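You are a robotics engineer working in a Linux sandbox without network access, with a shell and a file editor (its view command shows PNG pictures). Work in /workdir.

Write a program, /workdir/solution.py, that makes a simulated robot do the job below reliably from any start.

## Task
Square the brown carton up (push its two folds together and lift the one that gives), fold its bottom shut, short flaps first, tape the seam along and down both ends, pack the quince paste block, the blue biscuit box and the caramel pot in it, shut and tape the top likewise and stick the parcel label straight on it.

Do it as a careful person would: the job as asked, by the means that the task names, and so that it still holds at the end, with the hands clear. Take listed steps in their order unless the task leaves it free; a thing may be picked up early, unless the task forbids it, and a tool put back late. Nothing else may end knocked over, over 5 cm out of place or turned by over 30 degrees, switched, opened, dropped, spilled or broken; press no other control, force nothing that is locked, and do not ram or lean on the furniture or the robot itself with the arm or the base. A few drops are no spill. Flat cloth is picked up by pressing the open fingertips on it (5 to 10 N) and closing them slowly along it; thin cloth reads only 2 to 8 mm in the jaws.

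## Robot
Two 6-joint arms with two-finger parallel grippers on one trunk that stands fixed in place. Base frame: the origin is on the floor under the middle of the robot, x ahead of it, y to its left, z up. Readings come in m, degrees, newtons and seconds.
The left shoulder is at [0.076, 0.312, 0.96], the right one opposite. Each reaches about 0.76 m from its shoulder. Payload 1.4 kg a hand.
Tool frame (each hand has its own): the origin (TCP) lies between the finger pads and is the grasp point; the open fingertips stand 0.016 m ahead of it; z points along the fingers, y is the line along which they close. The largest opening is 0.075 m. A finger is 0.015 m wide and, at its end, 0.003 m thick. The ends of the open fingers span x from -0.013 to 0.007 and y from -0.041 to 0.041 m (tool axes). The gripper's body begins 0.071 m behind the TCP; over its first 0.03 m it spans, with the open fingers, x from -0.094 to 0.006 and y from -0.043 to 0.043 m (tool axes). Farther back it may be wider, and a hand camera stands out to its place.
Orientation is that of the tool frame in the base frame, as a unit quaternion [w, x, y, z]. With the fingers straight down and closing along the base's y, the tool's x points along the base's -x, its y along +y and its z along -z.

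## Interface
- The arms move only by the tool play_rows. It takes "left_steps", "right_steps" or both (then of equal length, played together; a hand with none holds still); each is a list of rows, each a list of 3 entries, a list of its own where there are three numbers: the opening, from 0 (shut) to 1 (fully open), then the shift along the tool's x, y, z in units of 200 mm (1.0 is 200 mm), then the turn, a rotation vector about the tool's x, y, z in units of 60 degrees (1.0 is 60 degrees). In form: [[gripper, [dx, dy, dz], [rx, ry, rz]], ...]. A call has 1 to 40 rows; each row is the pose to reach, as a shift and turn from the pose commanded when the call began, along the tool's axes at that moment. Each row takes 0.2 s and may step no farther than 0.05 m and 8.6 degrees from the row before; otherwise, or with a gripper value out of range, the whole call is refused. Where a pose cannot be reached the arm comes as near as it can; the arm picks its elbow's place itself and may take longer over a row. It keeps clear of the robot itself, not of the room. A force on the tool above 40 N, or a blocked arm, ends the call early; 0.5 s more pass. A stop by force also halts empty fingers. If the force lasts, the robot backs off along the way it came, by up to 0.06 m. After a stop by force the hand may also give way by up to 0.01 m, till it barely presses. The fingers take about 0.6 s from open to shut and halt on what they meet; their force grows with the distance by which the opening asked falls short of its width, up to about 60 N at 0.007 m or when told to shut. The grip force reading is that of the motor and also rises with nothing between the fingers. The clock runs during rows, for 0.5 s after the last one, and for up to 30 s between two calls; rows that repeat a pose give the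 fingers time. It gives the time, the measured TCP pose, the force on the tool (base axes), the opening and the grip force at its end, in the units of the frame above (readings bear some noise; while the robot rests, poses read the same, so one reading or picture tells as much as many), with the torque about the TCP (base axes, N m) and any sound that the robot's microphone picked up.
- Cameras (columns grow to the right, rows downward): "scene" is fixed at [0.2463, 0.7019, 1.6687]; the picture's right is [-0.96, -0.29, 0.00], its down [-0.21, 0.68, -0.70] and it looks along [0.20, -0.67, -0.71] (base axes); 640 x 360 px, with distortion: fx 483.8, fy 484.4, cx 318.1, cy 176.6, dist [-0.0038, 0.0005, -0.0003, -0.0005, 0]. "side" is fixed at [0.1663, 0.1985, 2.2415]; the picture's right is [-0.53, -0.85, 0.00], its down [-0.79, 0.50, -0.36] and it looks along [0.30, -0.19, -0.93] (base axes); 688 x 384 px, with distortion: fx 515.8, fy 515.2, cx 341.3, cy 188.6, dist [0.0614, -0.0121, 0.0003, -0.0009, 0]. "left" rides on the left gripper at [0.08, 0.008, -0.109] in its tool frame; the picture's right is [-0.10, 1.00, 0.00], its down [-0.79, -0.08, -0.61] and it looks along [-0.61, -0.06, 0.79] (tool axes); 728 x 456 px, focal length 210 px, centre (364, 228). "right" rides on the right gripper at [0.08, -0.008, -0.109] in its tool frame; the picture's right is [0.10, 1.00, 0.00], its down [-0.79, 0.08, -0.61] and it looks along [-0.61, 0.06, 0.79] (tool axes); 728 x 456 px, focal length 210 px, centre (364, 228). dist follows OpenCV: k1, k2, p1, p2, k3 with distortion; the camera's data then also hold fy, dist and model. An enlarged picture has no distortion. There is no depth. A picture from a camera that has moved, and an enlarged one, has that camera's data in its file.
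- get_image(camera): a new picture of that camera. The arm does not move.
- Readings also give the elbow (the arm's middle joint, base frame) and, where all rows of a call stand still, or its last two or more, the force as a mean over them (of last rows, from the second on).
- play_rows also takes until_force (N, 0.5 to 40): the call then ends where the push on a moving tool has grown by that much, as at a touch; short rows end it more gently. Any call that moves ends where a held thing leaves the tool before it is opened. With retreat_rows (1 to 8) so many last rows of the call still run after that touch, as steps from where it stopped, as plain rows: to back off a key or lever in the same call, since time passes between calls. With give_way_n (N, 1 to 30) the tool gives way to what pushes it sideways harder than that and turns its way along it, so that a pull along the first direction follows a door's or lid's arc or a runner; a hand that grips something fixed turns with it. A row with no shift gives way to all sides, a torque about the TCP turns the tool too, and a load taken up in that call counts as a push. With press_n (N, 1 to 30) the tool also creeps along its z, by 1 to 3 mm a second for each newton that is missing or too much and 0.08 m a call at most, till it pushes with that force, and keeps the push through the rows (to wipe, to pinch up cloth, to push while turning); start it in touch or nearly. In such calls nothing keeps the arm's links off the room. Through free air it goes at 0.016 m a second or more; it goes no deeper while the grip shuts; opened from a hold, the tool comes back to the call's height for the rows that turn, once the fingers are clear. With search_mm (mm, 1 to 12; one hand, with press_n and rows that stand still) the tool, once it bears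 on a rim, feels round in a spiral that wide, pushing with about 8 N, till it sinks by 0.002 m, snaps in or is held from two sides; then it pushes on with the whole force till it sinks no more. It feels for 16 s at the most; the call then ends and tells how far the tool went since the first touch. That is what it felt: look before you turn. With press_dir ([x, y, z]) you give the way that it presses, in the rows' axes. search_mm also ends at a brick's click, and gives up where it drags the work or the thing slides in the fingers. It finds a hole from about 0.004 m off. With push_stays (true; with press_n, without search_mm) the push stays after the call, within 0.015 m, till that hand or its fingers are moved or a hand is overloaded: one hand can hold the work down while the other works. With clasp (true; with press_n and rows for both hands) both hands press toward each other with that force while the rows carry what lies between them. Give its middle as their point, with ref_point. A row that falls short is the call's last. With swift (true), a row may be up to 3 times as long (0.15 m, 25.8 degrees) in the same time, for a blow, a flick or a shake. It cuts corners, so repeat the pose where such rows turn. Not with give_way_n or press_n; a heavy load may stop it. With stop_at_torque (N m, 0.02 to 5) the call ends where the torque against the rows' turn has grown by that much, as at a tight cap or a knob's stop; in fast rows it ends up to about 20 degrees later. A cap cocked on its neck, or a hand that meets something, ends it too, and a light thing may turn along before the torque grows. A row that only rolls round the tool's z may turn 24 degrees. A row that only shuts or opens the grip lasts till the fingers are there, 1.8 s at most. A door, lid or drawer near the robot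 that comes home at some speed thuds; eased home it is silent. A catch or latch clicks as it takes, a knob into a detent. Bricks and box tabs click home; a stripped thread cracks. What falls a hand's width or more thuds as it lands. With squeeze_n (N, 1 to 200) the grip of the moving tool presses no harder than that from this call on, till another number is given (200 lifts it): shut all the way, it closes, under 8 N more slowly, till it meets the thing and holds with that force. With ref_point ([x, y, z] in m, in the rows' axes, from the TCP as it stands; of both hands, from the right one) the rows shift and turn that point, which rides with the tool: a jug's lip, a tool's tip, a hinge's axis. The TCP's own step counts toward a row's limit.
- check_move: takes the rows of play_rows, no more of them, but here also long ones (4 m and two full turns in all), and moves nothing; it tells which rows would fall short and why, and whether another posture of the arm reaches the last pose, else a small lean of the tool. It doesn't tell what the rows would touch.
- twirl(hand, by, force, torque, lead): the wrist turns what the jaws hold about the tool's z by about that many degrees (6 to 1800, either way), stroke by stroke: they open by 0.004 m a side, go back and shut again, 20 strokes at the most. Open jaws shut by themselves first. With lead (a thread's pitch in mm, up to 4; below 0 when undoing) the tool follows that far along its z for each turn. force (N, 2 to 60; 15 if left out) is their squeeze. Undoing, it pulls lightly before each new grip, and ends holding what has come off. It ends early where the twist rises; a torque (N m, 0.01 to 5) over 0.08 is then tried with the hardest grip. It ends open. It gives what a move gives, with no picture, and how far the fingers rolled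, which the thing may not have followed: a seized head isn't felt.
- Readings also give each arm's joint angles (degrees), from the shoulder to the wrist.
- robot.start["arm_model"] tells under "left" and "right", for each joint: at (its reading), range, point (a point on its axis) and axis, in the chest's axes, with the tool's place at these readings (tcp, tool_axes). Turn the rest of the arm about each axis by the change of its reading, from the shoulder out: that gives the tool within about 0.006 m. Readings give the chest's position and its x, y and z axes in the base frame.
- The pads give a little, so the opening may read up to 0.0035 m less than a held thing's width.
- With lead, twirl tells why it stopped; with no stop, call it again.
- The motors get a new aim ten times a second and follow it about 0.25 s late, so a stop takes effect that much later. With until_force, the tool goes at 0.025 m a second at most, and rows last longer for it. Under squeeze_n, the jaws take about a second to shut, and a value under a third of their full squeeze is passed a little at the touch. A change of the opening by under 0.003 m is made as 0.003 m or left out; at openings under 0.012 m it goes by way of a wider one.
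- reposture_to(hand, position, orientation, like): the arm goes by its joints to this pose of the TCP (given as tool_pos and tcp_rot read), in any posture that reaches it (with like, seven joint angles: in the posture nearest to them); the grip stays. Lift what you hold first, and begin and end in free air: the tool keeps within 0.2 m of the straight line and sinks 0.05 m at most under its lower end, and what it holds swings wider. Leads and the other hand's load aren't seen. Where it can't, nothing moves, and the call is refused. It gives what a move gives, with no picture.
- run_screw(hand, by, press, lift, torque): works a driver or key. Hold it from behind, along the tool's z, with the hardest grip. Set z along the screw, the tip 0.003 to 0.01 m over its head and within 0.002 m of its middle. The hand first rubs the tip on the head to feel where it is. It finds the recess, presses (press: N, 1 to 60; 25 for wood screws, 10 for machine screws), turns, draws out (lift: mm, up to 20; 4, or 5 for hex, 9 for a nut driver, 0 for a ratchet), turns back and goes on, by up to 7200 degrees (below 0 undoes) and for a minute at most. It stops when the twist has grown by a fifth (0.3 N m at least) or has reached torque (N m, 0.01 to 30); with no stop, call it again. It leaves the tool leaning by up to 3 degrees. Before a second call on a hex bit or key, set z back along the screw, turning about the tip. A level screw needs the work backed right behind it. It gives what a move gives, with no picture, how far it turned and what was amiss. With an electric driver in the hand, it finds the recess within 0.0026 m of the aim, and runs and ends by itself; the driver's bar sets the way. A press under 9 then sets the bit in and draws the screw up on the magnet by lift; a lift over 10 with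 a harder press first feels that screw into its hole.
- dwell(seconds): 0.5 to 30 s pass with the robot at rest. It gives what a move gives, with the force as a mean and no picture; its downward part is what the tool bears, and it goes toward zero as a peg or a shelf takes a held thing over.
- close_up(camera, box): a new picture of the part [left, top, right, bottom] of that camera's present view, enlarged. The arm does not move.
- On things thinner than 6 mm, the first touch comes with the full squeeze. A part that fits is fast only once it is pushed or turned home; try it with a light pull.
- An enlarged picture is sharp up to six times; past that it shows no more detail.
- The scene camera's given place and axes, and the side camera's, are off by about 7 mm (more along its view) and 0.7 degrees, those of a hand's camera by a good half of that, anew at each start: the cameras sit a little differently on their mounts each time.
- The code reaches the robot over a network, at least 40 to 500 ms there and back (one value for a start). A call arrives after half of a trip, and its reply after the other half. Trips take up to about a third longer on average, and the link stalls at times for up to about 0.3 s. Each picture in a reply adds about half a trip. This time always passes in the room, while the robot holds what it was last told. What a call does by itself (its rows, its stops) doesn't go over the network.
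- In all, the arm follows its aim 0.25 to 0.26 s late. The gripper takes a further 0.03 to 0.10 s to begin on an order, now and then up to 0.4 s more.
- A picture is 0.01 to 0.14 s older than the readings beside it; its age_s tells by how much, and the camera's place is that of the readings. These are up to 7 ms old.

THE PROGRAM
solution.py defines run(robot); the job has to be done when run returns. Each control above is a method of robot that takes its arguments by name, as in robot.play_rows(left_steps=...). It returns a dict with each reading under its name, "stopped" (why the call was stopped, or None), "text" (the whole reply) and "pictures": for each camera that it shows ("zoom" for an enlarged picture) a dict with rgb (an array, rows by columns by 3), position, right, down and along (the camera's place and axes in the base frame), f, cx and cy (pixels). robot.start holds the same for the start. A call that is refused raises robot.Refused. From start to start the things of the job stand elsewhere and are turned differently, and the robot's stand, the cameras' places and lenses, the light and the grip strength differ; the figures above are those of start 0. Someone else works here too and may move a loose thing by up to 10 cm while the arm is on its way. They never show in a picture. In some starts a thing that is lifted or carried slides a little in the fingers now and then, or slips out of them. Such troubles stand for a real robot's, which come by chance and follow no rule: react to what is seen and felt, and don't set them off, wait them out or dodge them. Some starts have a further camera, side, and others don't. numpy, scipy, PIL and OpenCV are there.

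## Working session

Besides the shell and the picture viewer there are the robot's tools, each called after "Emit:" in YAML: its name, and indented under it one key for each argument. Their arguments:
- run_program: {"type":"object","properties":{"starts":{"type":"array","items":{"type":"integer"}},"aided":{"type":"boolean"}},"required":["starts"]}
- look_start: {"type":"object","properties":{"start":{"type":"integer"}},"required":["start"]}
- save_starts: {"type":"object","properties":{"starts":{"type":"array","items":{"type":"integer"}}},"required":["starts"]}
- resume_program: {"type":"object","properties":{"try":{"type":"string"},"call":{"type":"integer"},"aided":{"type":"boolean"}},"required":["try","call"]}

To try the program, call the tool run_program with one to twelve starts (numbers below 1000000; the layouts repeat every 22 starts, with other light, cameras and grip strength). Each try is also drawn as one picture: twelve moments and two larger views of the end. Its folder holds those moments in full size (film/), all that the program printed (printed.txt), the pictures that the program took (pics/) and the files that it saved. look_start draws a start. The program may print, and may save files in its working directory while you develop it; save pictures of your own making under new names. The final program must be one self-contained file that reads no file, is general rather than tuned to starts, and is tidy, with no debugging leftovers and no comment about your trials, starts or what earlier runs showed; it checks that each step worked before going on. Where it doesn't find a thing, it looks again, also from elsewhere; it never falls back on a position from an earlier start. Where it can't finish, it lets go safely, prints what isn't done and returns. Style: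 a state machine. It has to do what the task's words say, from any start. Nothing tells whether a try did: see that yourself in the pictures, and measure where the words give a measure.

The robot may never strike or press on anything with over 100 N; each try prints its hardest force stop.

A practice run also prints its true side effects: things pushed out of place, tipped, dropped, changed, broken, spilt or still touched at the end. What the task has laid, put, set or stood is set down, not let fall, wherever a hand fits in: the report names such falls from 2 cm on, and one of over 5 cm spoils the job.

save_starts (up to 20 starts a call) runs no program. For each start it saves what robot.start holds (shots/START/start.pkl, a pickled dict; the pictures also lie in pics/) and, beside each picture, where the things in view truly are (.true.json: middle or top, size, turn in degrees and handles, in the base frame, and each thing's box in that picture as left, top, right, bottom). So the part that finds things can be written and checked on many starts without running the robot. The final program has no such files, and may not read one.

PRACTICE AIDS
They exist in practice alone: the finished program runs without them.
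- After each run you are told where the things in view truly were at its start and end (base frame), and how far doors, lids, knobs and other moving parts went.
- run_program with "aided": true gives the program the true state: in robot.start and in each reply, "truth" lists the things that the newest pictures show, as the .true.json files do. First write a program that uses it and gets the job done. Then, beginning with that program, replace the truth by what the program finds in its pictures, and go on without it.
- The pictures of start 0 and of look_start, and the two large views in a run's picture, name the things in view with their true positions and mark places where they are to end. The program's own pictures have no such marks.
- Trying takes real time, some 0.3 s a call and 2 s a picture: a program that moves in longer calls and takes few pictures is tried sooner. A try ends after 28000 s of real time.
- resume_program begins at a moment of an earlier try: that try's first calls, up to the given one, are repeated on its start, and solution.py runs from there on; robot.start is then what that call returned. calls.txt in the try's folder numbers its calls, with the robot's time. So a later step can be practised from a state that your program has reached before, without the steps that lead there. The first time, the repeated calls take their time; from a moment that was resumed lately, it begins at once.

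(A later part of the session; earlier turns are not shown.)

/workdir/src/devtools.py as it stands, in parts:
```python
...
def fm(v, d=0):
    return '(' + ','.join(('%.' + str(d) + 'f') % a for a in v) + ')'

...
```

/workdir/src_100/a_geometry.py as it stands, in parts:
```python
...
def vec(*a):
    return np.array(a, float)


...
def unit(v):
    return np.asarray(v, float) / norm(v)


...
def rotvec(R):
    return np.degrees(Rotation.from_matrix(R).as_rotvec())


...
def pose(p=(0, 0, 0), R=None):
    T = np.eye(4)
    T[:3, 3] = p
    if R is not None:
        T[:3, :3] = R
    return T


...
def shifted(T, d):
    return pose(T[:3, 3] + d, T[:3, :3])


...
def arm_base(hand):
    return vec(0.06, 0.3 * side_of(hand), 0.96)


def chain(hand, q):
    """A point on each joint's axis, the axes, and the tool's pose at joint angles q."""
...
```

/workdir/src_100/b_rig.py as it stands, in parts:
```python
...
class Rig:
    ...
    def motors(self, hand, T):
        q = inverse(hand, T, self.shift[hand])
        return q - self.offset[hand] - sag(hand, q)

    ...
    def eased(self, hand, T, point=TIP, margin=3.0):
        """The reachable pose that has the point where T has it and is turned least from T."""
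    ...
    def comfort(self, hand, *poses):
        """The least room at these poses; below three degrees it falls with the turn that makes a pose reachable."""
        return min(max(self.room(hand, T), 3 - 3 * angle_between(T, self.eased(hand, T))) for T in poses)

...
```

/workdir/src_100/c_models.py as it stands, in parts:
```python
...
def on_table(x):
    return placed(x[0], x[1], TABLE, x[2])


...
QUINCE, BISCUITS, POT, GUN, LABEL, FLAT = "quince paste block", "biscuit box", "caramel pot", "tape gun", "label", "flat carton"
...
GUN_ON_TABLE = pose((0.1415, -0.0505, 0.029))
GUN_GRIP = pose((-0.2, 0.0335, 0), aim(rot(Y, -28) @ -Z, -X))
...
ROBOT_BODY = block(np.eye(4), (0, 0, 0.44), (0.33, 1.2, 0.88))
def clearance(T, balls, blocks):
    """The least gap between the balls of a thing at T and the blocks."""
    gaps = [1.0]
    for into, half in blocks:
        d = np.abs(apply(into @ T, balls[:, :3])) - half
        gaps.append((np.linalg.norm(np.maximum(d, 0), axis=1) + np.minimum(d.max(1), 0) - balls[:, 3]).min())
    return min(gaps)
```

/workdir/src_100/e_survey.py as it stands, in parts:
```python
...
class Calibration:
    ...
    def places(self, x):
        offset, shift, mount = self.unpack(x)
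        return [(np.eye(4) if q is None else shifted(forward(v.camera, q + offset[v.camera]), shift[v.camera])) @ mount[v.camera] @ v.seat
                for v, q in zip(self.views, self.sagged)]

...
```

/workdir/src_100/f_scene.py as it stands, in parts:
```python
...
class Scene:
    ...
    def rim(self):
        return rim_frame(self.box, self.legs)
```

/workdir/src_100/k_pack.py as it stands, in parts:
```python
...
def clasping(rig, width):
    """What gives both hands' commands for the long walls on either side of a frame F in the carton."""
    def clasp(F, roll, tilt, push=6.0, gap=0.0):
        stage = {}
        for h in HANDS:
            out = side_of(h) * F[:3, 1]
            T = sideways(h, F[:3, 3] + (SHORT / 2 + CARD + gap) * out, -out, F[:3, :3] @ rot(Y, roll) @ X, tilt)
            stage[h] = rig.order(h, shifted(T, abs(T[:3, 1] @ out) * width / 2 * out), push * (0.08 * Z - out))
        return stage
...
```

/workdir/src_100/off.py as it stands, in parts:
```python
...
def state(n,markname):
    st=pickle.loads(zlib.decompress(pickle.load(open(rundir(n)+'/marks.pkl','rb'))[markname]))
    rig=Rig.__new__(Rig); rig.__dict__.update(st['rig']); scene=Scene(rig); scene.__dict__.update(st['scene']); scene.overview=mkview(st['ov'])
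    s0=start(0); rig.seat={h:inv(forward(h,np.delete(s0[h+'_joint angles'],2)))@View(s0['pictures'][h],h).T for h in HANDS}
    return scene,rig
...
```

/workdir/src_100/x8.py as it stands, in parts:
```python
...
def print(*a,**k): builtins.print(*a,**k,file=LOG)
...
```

```bash
cd /workdir/src; cat c_models.py; cat /tmp/h.py; cat off.py
```

```text
# ================================================================ the things

TABLE = 0.74
OTHER, TOP, CARDBOARD, WHITE, DARK, RED, BLUE, AMBER, UNSEEN = range(9)   # colours; TOP is the table's


def on_table(x):
    return placed(x[0], x[1], TABLE, x[2])


def prism(outline, low, high):
    return np.array([(x, y, z) for z in (low, high) for x, y in outline])


def oblong(length, width, x=0.0, y=0.0):
    return [(x + a * length / 2, y + b * width / 2) for a, b in ((1, 1), (-1, 1), (-1, -1), (1, -1))]


def disc(radius, x=0.0, y=0.0):
    return [(x + radius * cosd(a), y + radius * sind(a)) for a in range(0, 360, 18)]


class Kind:
    """What a thing looks like: convex bodies over its place on the table, its colours, the one that tells it, and its white face."""

    def __init__(self, bodies, colours, telling, period, face=None, around=(TOP,)):
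        self.bodies, self.colours, self.telling, self.period, self.face, self.around = bodies, colours, telling, period, face, around
        self.size = np.ptp(np.concatenate(bodies), axis=0)

    def at(self, T):
        parts = [([apply(T, body) for body in self.bodies], self.colours, self.around)]
        if self.face is not None:
            parts.append(([apply(T, self.face)], (WHITE,), (OTHER, CARDBOARD, RED, BLUE, AMBER)))
        return parts


QUINCE, BISCUITS, POT, GUN, LABEL, FLAT = "quince paste block", "biscuit box", "caramel pot", "tape gun", "label", "flat carton"
GOODS = (QUINCE, BISCUITS, POT)
ON_SIDE = {name: name + " on its side" for name in (QUINCE, BISCUITS)}
KINDS = {
    QUINCE: Kind([prism(oblong(0.099, 0.051), 0.001, 0.035)], (RED, WHITE, CARDBOARD), RED, 180, prism(oblong(0.072, 0.039), 0.0355, 0.036)),
    BISCUITS: Kind([prism(oblong(0.110, 0.050), 0, 0.042)], (BLUE, WHITE), BLUE, 180, prism(oblong(0.110, 0.050), 0.0415, 0.042)),
    POT: Kind([prism(disc(0.0262), 0, 0.048)], (WHITE, AMBER, CARDBOARD, RED, OTHER), WHITE, 10, prism(disc(0.0266), 0.0375, 0.048)),
    GUN: Kind([prism(oblong(0.125, 0.022, -0.091, -0.017), 0.014, 0.044), prism(disc(0.055, 0.0325, 0.0075), 0.004, 0.054)], (RED, AMBER), RED, 360),
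    LABEL: Kind([prism(oblong(0.114, 0.076), 0.0748, 0.075)], (WHITE,), WHITE, 180, around=(TOP, DARK)),
    ON_SIDE[QUINCE]: Kind([prism(oblong(0.099, 0.035), 0.001, 0.051)], (RED, WHITE, CARDBOARD), RED, 180),
    ON_SIDE[BISCUITS]: Kind([prism(oblong(0.110, 0.042), 0, 0.050)], (BLUE, WHITE), BLUE, 180),
}

# The carton's frame lies in the middle of the squared tube: x from bottom to top, y from the right wall
# to the left one, z from the front wall, which lies on the table at first, to the back wall.

LONG, SHORT, HIGH, CARD = 0.21, 0.14, 0.101, 0.0035
FLAP, SLOT = 0.071, 0.004
WALLS = ("front", "left", "back", "right")
FLAPS = [(wall, end) for end in ("bottom", "top") for wall in WALLS]
BOX_CORNERS = np.array(list(itertools.product((-0.5, 0.5), repeat=3)))


def wall_frame(wall, square=90.0):
    """Middle of a wall's inner face, its direction round the tube, its outward normal and its length."""
    up, foot = vec(0, -cosd(square), sind(square)), vec(0, 0, -SHORT / 2)
    if wall in ("front", "back"):
        return (foot, Y, -Z, LONG) if wall == "front" else (foot + SHORT * up, Y, Z, LONG)
    s = 1 if wall == "left" else -1
    return foot + s * LONG / 2 * Y + SHORT / 2 * up, up, s * vec(0, sind(square), cosd(square)), SHORT


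def flap_frame(wall, end, angle, square=90.0):
    """Middle of a flap's hinge, the hinge's direction, the way to its edge, its outer normal and its width."""
    middle, along, out, length = wall_frame(wall, square)
    axis = X if end == "top" else -X
    hinge = middle + out * CARD / 2 + axis * (HIGH / 2 - (0 if length == LONG else 0.004))
    c, s = cosd(angle), sind(angle)
    return hinge, along, c * axis - s * out, c * out + s * axis, length - 2 * SLOT


def panels(T, square, flaps):
    """The corners of the four walls and the eight flaps."""
    boards = []
    for wall in WALLS:
        middle, along, out, length = wall_frame(wall, square)
        boards.append(middle + out * CARD / 2 + BOX_CORNERS @ [length * along, (HIGH - (0 if length == LONG else 0.008)) * X, CARD * out])
    for wall, end in FLAPS:
        hinge, along, way, normal, width = flap_frame(wall, end, flaps.get((wall, end), 0.0), square)
        boards.append(hinge + way * FLAP / 2 + BOX_CORNERS @ [width * along, FLAP * way, CARD * normal])
    return list(apply(T, np.array(boards)))


FLAT_TO_TUBE = pose((0, SHORT / 2, SHORT / 2 + CARD))
KINDS[FLAT] = Kind(panels(FLAT_TO_TUBE, 2.0, {}), (CARDBOARD,), CARDBOARD, 180)


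def lying(x):
    """The boards of the tube that lies at (x, y, yaw) with its corner at an angle."""
    return panels(on_table(x) @ FLAT_TO_TUBE, x[3], {})


def rim_frame(x, legs):
    """The middle of the standing carton's rim, with x along the seam; with legs it stands on open flaps."""
    return placed(x[0], x[1], TABLE + HIGH + (FLAP if legs else CARD / 2), x[2])


def standing(x, legs):
    """The boards of the carton that stands at (x, y, heading), then its corner's angle and its four upper flaps'."""
    tube = pose((cosd(x[3]) * SHORT / 2, 0, -HIGH / 2), np.column_stack([Z, X, Y]))
    flaps = {(wall, "top"): angle for wall, angle in zip(WALLS, x[4:])}
    flaps.update({(wall, "bottom"): 0.0 if legs else 90.0 for wall in WALLS})
    return panels(rim_frame(x, legs) @ tube, x[3], flaps)


# The gun's own frame lies in the middle of the roller: x from the handle to the roller, y toward the blade.

ROLLER = 0.012
GUN_ON_TABLE = pose((0.1415, -0.0505, 0.029))
GUN_GRIP = pose((-0.2, 0.0335, 0), aim(rot(Y, -28) @ -Z, -X))
HANDLE_END = np.array([vec(-0.274, 0.0325, 0) + np.multiply(corner, vec(0.0185, 0.006, 0.013) + 0.0054 * unit(way))
                       for corner in itertools.product((-1, 1), repeat=3) for way in itertools.product((0, 1), repeat=3) if any(way)])
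ROLL_RIM = np.array([(-0.109 - 0.055 * cosd(a), 0.058 + 0.055 * sind(a), -0.0215) for a in np.linspace(25, 50, 9)])


def gun_at(x, z, rise):
    """The gun upright over the seam, in the rim frame; its handle rises from the way to the near end."""
    handle = sind(rise) * Z - cosd(rise) * X
    return pose((x, 0, z), np.column_stack([-handle, cross(Y, handle), -Y]))



# ---- clearances


def hand_balls(width):
    """The gripper and its camera as balls (x, y, z, radius) in the tool frame."""
    balls = []
    for z in (0.013, 0.005, -0.006, -0.02, -0.038, -0.06):
        depth = (TIP[2] - z) / 0.087
        r = 0.002 + 0.009 * depth
        for x in np.linspace(0.006 - r, r - 0.011 - 0.081 * depth, 2 + int(4 * depth)):
            balls += [(x, s * (width / 2 + r), z, r) for s in (-1, 1)]
    balls += [(x, y, -0.087, 0.017) for x in np.linspace(-0.08, -0.008, 4) for y in (-0.03, 0, 0.03)]
    balls += [(x, 0, -0.12, 0.007) for x in np.linspace(0, 0.06, 5)]
    return np.array(balls + [(-0.044, 0, -0.125, 0.034), (-0.044, 0, -0.166, 0.04), (0.08, 0, -0.112, 0.016)])


OPEN_HAND, SHUT_HAND = hand_balls(0.075), hand_balls(0.0)
CARTON_BALLS = vec(*[(x, y, z, 0.004) for x in np.linspace(-LONG / 2, LONG / 2, 13) for y in np.linspace(-SHORT / 2, SHORT / 2, 9)
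                     for z in (-0.028, -0.098) if abs(x) == LONG / 2 or abs(y) == SHORT / 2])


def block(T, middle, size):
    """An obstacle: the map into its own frame and its half sizes."""
    return inv(T @ pose(middle)), vec(*size) / 2


TABLE_TOP = block(np.eye(4), (0, 0, TABLE - 0.1), (3, 3, 0.2))
ROBOT_BODY = block(np.eye(4), (0, 0, 0.44), (0.33, 1.2, 0.88))


def clearance(T, balls, blocks):
    """The least gap between the balls of a thing at T and the blocks."""
    gaps = [1.0]
    for into, half in blocks:
        d = np.abs(apply(into @ T, balls[:, :3])) - half
        gaps.append((np.linalg.norm(np.maximum(d, 0), axis=1) + np.minimum(d.max(1), 0) - balls[:, 3]).min())
    return min(gaps)
exec(open('/workdir/src/off.py').read())
import io,contextlib,time
for n,(r,mk) in layouts().items():
    scene,rig=state(r,mk)
    for g in GOODS: scene.places.pop(g,None)
    scene.legs=False; scene.box=vec(*packing_spot(scene),90,*ONE_FOLDED); t=time.process_time()
    with contextlib.redirect_stdout(io.StringIO()): sp=taping_spot(scene)
    t=time.process_time()-t
    W=rim_frame(sp,False); B=scene.obstacles(GUN); sw=slide_way(scene,sp)
    gaps=[clearance(W@gun_at(.14,-.045,80),GUN_BALLS,B),clearance(W,CARTON_BALLS,B),min(clearance(T,CARTON_BALLS,B) for T in sw),min(clearance(T@flap_pinch(0),SHUT_HAND,[ROBOT_BODY]) for T in sw)]
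    scene.box=vec(*sp,90,*SHUT); ls=labelling_spot(scene); w=label_grasp(scene,ls)
    print(n,fm(scene.places[LABEL]*(1000,1000,1)),fm(sp*(1000,1000,1)),fm(1000*vec(*gaps)),'c%.0f'%rig.comfort("left", W @ on_left_flap(90), W @ over_seam(-0.055, 0, 0, -12, 50)),'r%.0f'%min(rig.room('right',T@flap_pinch(0)) for T in sw),'sup%.0f'%(1000*min(scene.support(T[:2,3]) for T in sw)),w[0],int(w[1]),w[2],'room%.0f'%rig.room(w[0],on_feeder(scene)@label_pinch(*w)),fm(ls*(1000,1000,1)) if norm(ls-sp)>0 else '','%.1fs'%t)
import os,pickle,json,glob,sys
for p in sorted(glob.glob('/workdir/src/?_*.py'))+['/workdir/src/devtools.py']: exec(compile(open(p).read(),p,'exec'))
def start(i): return pickle.load(open(f'/workdir/shots/{i}/start.pkl','rb'))
def true0(i):
    th={}
    for f in glob.glob(f'/workdir/shots/{i%22}/pics/*.true.json')+glob.glob(f'/workdir/shots/{i%22+22}/pics/*.true.json'):
        for t in json.load(open(f))['things']: th.setdefault(t['name'],t)
    return th
def rundir(n):
    a=str(n).split(':'); return glob.glob(f'/workdir/runs/{int(a[0]):03d}_'+('start'+a[1] if len(a)>1 else '*'))[0]
def loadv(n,name):
    b=rundir(n)+'/'+name
    v=View.__new__(View); v.camera='scene'; v.__dict__.update(pickle.load(open(b+'.pkl','rb'))); v.rgb=np.array(Image.open(b+'.png').convert('RGB')); return v
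def loadp(path):
    d=json.load(open(path.replace('.png','.json'))); d['rgb']=np.array(Image.open(path).convert('RGB')); return View(d,path.split('_')[-1][:-4])
def ortho(v,origin,ex,ey,xr,yr,res,grid=0.02):
    """image columns along ex, rows along -ey"""
    xs=np.arange(xr[0],xr[1],res); ys=np.arange(yr[1],yr[0],-res)
    P=np.asarray(origin)+xs[None,:,None]*ex+ys[:,None,None]*ey
    uv=v.project(P).astype('f4'); im=cv2.remap(v.rgb,uv[...,0],uv[...,1],cv2.INTER_LINEAR)
    im=np.clip((im/255.)**0.7*255*1.15,0,255).astype('u1')
    if grid:
        for g in np.arange(math.ceil(xr[0]/grid),xr[1]/grid):
            c=int(round((g*grid-xr[0])/res))
            if c<im.shape[1]: im[::5,c]=(255,255,0); cv2.putText(im,'%d'%round(g*grid*1000),(c+1,10),0,0.35,(255,255,255),1)
        for g in np.arange(math.ceil(yr[0]/grid),yr[1]/grid):
            r=int(round((yr[1]-g*grid)/res))
            if r<im.shape[0]: im[r,::5]=(255,255,0); cv2.putText(im,'%d'%round(g*grid*1000),(1,r-1),0,0.35,(255,255,255),1)
    return im
def put(ims,cols=2,out='/tmp/m.png'):
    h=max(i.shape[0] for i in ims); w=max(i.shape[1] for i in ims)
    W=np.zeros((h*((len(ims)+cols-1)//cols),w*cols,3),'u1')
    for j,i in enumerate(ims): W[(j//cols)*h:(j//cols)*h+i.shape[0],(j%cols)*w:(j%cols)*w+i.shape[1]]=i if i.ndim==3 else i[...,None]
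    Image.fromarray(W).save(out)
def mkview(d):
    v=View.__new__(View); v.__dict__.update(d); return v
def survey(n):
    V,th=pickle.load(open(rundir(n)+'/survey.pkl','rb')); return [mkview(d) for d in V],th
def line(im,v,P,col,closed=True):
    P=np.asarray(P)
    if (apply(inv(v.T),P)[:,2]>0.03).all(): cv2.polylines(im,[np.int32(np.clip(v.project(P),-3000,3000)*16)],closed,col,1,cv2.LINE_AA,4)
def draw_truth(v,th):
    im=v.rgb.copy()
    for n,t in th.items():
        if 'carton' in n or 'size' not in t or 'gun' in n or 'feeder' in n: continue
        s=vec(*t['size'])/2; R=rot(Z,t['yaw']); c=np.array(t['centre'])
        line(im,v,[c+R@(s*(a,b,1)) for a,b in ((1,1),(1,-1),(-1,-1),(-1,1))],(0,255,0))
    C,sq,fl=true_carton(th)
    for w,e in FLAPS:
        if w in ('back','left') or sq>20:
            h,a,d,n,wd=flap_frame(w,e,fl.get((w,e),0),sq); line(im,v,apply(C,[h+a*wd/2,h+a*wd/2+d*FLAP,h-a*wd/2+d*FLAP,h-a*wd/2]),(255,255,0))
    return im
def state(n,markname):
    st=pickle.loads(zlib.decompress(pickle.load(open(rundir(n)+'/marks.pkl','rb'))[markname]))
    rig=Rig.__new__(Rig); rig.__dict__.update(st['rig']); scene=Scene(rig); scene.__dict__.update(st['scene']); scene.overview=mkview(st['ov'])
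    s0=start(0); rig.seat={h:inv(forward(h,np.delete(s0[h+'_joint angles'],2)))@View(s0['pictures'][h],h).T for h in HANDS}
    return scene,rig
def rebuild(rig,path,camera=None):
    v=loadp(path); cam=v.camera=camera or v.camera; zoomed='zoom' in path
    if cam in HANDS:
        v.seat=rig.seat[cam]; v.joints=inverse(cam,v.T@inv(v.seat)); v.T=rig.true_pose(cam,v.joints)@rig.mount[cam]@v.seat
    else: v.T=rig.mount[cam]@v.seat
    v.colours=colours_of(v.rgb,np.median(rig.table_tones[cam],axis=0) if hasattr(rig,'table_tones') else rig.table_tone[cam]); return v
def pics(n,cam): return sorted(glob.glob(f'{rundir(n)}/pics/*_{cam}.png'))
def drawn(v,bodies,cls=False):
    im=PAL[v.colours].copy() if cls else v.rgb.copy(); o=outline(v,v.T,bodies)
    if o:
        for p in o[3]: cv2.circle(im,tuple(np.int32(np.round(p))),1,(0,255,0),-1)
    return im
def shot_index(run):
    calls=[l.split() for l in open(rundir(run)+'/calls.txt') if l[0].isdigit()]
    ns=[int(c[0]) for c in calls if c[-1] in ('get_image','close_up')]
    fs=sorted((p for p in glob.glob(rundir(run)+'/pics/*.png') if not os.path.basename(p).startswith('000_')),key=lambda p:int(os.path.basename(p).split('_')[0]))
    return dict(zip(ns[len(ns)-len(fs):],fs))
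def shot(rig,run,call):
    p=shot_index(run)[call]; return rebuild(rig,p,'scene' if 'zoom' in p else None)
def bright(im): return np.clip((im/255.)**0.75*255,0,255).astype('u1')

_AV={}
def allviews(run):
    if run not in _AV:
        D={}; f=open(rundir(run)+'/views.pkl','rb')
        try:
            while True: r=pickle.load(f); D[r[0]]=r[1:]
        except EOFError: pass
        fs=sorted((p for p in glob.glob(rundir(run)+'/pics/*.png') if not os.path.basename(p).startswith('000_')),key=lambda p:int(os.path.basename(p).split('_')[0]))
        _AV[run]=D,shot_index(run)
    return _AV[run]
def getview(run,n):
    D,I=allviews(run); d,tone,th,tools=D[n]; v=mkview(d); v.rgb=loadp(I[n]).rgb; v.colours=colours_of(v.rgb,tone); v.th,v.tools=th,tools; return v
def layouts():
    out={}
    for d in sorted(glob.glob('/workdir/runs/*_start*')):
        r,s=os.path.basename(d).split('_start')
        if int(r)<77 or not os.path.exists(d+'/marks.pkl'): continue
        m=[k for k in pickle.load(open(d+'/marks.pkl','rb')) if k.startswith('clear3')]
        if m: out[int(s)%22]=(r+':'+s,m[0])
    return dict(sorted(out.items()))
```

```bash
cd /workdir/src; cat > /tmp/t1.py <<'E'
exec(open('/workdir/src/off.py').read())
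import re
for d in sorted(glob.glob('/workdir/runs/*_start*')):
    r,s=os.path.basename(d).split('_start')
    if int(r)<84 or not os.path.exists(d+'/marks.pkl'): continue
    ms=[k for k in pickle.load(open(d+'/marks.pkl','rb')) if k.startswith('turn')]
    for mk in ms[:1]+ms[3:4]:
        try: scene,rig=state(r+':'+s,mk)
        except Exception as e: continue
        if scene.box[1]>-0.215: continue
        W=scene.rim(); clasp=clasping(rig,0.045); out=[]
        for a in (0,0.014,0.028):
            st=clasp(W@pose((a,0,-.066)),0,7,0,0.022); p=chain('right',rig.motors('right',st['right']))[0]
            out.append(fm(1000*p[3])+'%.0f'%(1000*clearance(pose(p[3]),vec((0,0,0,0.042)),[ROBOT_BODY])))
        log=open(d+'/log.txt').read(); seg=log.split('MARK '+mk)[1].split('MARK')[0]
        print(r,s,mk,fm(scene.box[:3]*(1000,1000,1)),*out,'sh',fm(1000*rig.shift['right']),re.findall(r'up to (\d+) N',seg))
E
python3 /tmp/t1.py; sed -n '/^def chain/,/^def forward/p' a_geometry.py; grep -n "WRIST_IN_TOOL\|^TIP\|STRAIGHT_EDGE =" a_geometry.py | head -3
```

```text
089 15 turn252 (450,-246,-20) (207,-407,891)2 (220,-413,886)13 (232,-419,881)25 sh (4,-2,4) []
090 16 turn262 (449,-250,-19) (200,-412,889)-6 (212,-418,884)5 (225,-424,881)18 sh (12,6,6) []
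095 30 turn348 (447,-286,-26) (191,-411,889)-14 (203,-418,884)-4 (215,-425,879)8 sh (2,-5,8) []
095 30 turn406 (446,-285,-26) (191,-410,889)-15 (202,-417,884)-4 (214,-424,879)7 sh (2,-5,8) ['7', '12', '10', '10']
097 25 turn270 (448,-239,-19) (209,-406,886)3 (222,-413,883)15 (236,-420,883)29 sh (-1,4,5) []
097 26 turn278 (452,-246,-20) (199,-406,894)-5 (212,-413,889)5 (224,-419,884)17 sh (16,1,3) []
097 52 turn333 (449,-283,-27) (195,-412,887)-11 (207,-419,882)-0 (219,-427,880)12 sh (-1,-4,8) []
100 22 turn240 (460,-232,-19) (213,-402,890)7 (225,-408,885)18 (238,-413,883)31 sh (11,1,3) []
100 37 turn264 (451,-242,-19) (212,-403,891)6 (224,-409,885)17 (237,-414,880)30 sh (4,-6,5) []
100 48 turn264 (457,-229,-20) (210,-406,890)4 (223,-412,885)16 (235,-417,882)28 sh (10,9,2) []
100 51 turn322 (430,-260,-23) (209,-408,879)2 (223,-416,879)16 (237,-424,879)30 sh (-33,4,7) ['29', '43']
100 51 turn384 (430,-260,-23) (209,-408,879)2 (223,-416,879)16 (237,-424,879)30 sh (-33,4,7) ['22', '20']
def chain(hand, q):
    """A point on each joint's axis, the axes, and the tool's pose at joint angles q."""
    s = side_of(hand)
    R = spin((0, 0, -s * q[0]))
    across = R[:, 1]
    shoulder = arm_base(hand) + 0.02 * R[:, 0]
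    elbow = shoulder + R @ spin((0, q[1], 0)) @ (UPPER_ARM * Z)
    joint = elbow + R @ spin((0, q[1] + q[2] - 90, 0)) @ FOREARM
    R = R @ spin((0, q[1] + q[2] + q[3] - 90, 0))
    wrist, swing = joint + WRIST_LINK * R[:, 0], s * R[:, 2]
    R = R @ spin((0, 0, s * (q[4] - 90))) @ spin((-s * q[5], 0, 0)) @ TOOL_AT_ZERO
    points = np.array([arm_base(hand), shoulder, elbow, joint, wrist, wrist])
    axes = np.array([-s * Z, across, across, across, swing, -s * R[:, 2]])
    return points, axes, pose(wrist - R @ WRIST_IN_TOOL, R)


def forward(hand, q):
120:WRIST_IN_TOOL = vec(-0.044, 0, -0.1663)
122:TIP = vec(0, 0, 0.016)
123:STRAIGHT_EDGE = vec(0.006, 0, 0.016)                       # the fingertips' corner on the camera's side
```

```bash
cd /workdir/src; cat > /tmp/t2.py <<'E'
exec(open('/workdir/src/off.py').read())
import re
rows=[]
for d in sorted(glob.glob('/workdir/runs/*_start*')):
    r,s=os.path.basename(d).split('_start')
    if int(r)<89 or not os.path.exists(d+'/marks.pkl'): continue
    ms=[k for k in pickle.load(open(d+'/marks.pkl','rb')) if k.startswith('tape')]
    for mk in ms[:1]:
        try: scene,rig=state(r+':'+s,mk)
        except Exception as e: continue
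        p=scene.places[GUN]; T=on_table(p)@GUN_ON_TABLE@GUN_GRIP; c=rig.comfort('right',T)
        E=rig.eased('right',T); Rg=on_table(p)[:3,:3]; rv=Rg.T@rotvec(E[:3,:3]@T[:3,:3].T)
        u=unit((T[:3,3]-arm_base('right'))*(1,1,0))
        dd=[next((k for k in range(0,150,5) if rig.comfort('right',shifted(T,-u*k/1000))>lim),None) for lim in (-12,3,10)]
        log=open(d+'/log.txt').read()
        if 'MARK '+mk not in log: continue
        seg=log.split('MARK '+mk)[1].split('MARK')[0]
        rows.append((c,'%s:%s L%d'%(r,s,int(s)%22),fm(p*(1000,1000,1)),fm(1000*T[:2,3]),'c%.0f'%c,fm(rv),dd,re.findall(r'slid \S+ \d+ \S+ a\S+',seg)[1:2],'TROUBLE' if 'at trouble' in seg else '', 'far10: %.0f'%rig.comfort('right',shifted(T,u*.1))))
for r in sorted(rows)[:16]: print(*r[1:])
print(len(rows), [int(r[0]) for r in sorted(rows)[16:]])
E
python3 /tmp/t2.py; grep -l "gun" /workdir/runs/0[89]*/printed.txt /workdir/runs/1*/printed.txt | head -0; ls /workdir/runs/100_start51
```

```text
097:53 L9 (615,-648,25) (569,-688) c-45 (-14,-7,-5) [55, 80, 85] ['slid (-0.3,0.8,-0.5) 1 0.4 a10'] TROUBLE far10: -130
095:31 L9 (615,-644,26) (570,-685) c-45 (-14,-7,-5) [55, 80, 85] [] TROUBLE far10: -129
100:75 L9 (608,-648,25) (562,-688) c-44 (-13,-6,-5) [50, 75, 80] [] TROUBLE far10: -127
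095:30 L8 (701,-511,6) (645,-533) c-17 (-3,-6,-1) [10, 35, 40] []  far10: -100
097:25 L3 (560,-662,17) (509,-696) c-17 (-6,-3,-2) [10, 35, 40] ['slid (-0.1,-2.4,0.5) 3 -0.4 a5']  far10: -88
097:52 L8 (699,-506,5) (643,-528) c-16 (-3,-5,-1) [10, 30, 35] ['slid (-1.4,0.4,-0.4) 5 0.3 a5']  far10: -97
095:24 L2 (564,-687,-3) (505,-700) c2 (-0,-0,-0) [0, 5, 10] []  far10: -69
100:68 L2 (564,-683,-3) (505,-697) c2 (-0,-0,-0) [0, 5, 10] []  far10: -69
097:46 L2 (563,-685,-4) (503,-698) c2 (-0,-0,-0) [0, 5, 10] ['slid (-0.2,-0.7,-0.2) 7 0.2 a0']  far10: -68
100:22 L0 (628,-499,11) (574,-527) c36 (0,0,0) [0, 0, 0] ['slid (0.2,-0.3,-0.3) 9 1.9 a-0']  far10: -41
090:18 L18 (545,-600,6) (488,-623) c42 (0,0,0) [0, 0, 0] []  far10: -30
097:40 L18 (541,-592,5) (485,-615) c42 (0,0,0) [0, 0, 0] ['slid (-0.4,-0.3,-1.0) 5 0.9 a1']  far10: -27
090:11 L11 (533,-531,27) (489,-573) c42 (0,0,0) [0, 0, 0] []  far10: -25
100:62 L18 (546,-591,5) (490,-613) c43 (0,0,0) [0, 0, 0] ['slid (-1.2,1.2,-2.0) 9 -1.9 a-0']  far10: -27
090:16 L16 (562,-561,12) (508,-589) c43 (0,0,0) [0, 0, 0] []  far10: -28
100:48 L4 (572,-597,-8) (511,-605) c43 (0,0,0) [0, 0, 0] ['slid (-1.6,0.9,1.1) 9 4.4 a-1']  far10: -28
40 [43, 48, 49, 49, 49, 49, 49, 49, 49, 55, 58, 59, 59, 60, 60, 60, 60, 61, 64, 66, 70, 70, 70, 71]
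calls.txt
film
film.png
log.txt
marks.pkl
pics
printed.txt
solution.py
t228.pkl
t329.pkl
t350.pkl
t371.pkl
v098.pkl
v102.pkl
v107.pkl
v111.pkl
v129.pkl
v132.pkl
v145.pkl
v149.pkl
v171.pkl
v174.pkl
v197.pkl
v214.pkl
v246.pkl
v263.pkl
v322.pkl
v326.pkl
v341.pkl
v346.pkl
v362.pkl
v367.pkl
v384.pkl
v388.pkl
v400.pkl
v403.pkl
v414.pkl
v418.pkl
v426.pkl
v436.pkl
v446.pkl
v461.pkl
v472.pkl
v487.pkl
v498.pkl
v502.pkl
v510.pkl
v514.pkl
v533.pkl
v536.pkl
v559.pkl
v578.pkl
v634.pkl
v637.pkl
v659.pkl
v662.pkl
v670.pkl
views.pkl
```

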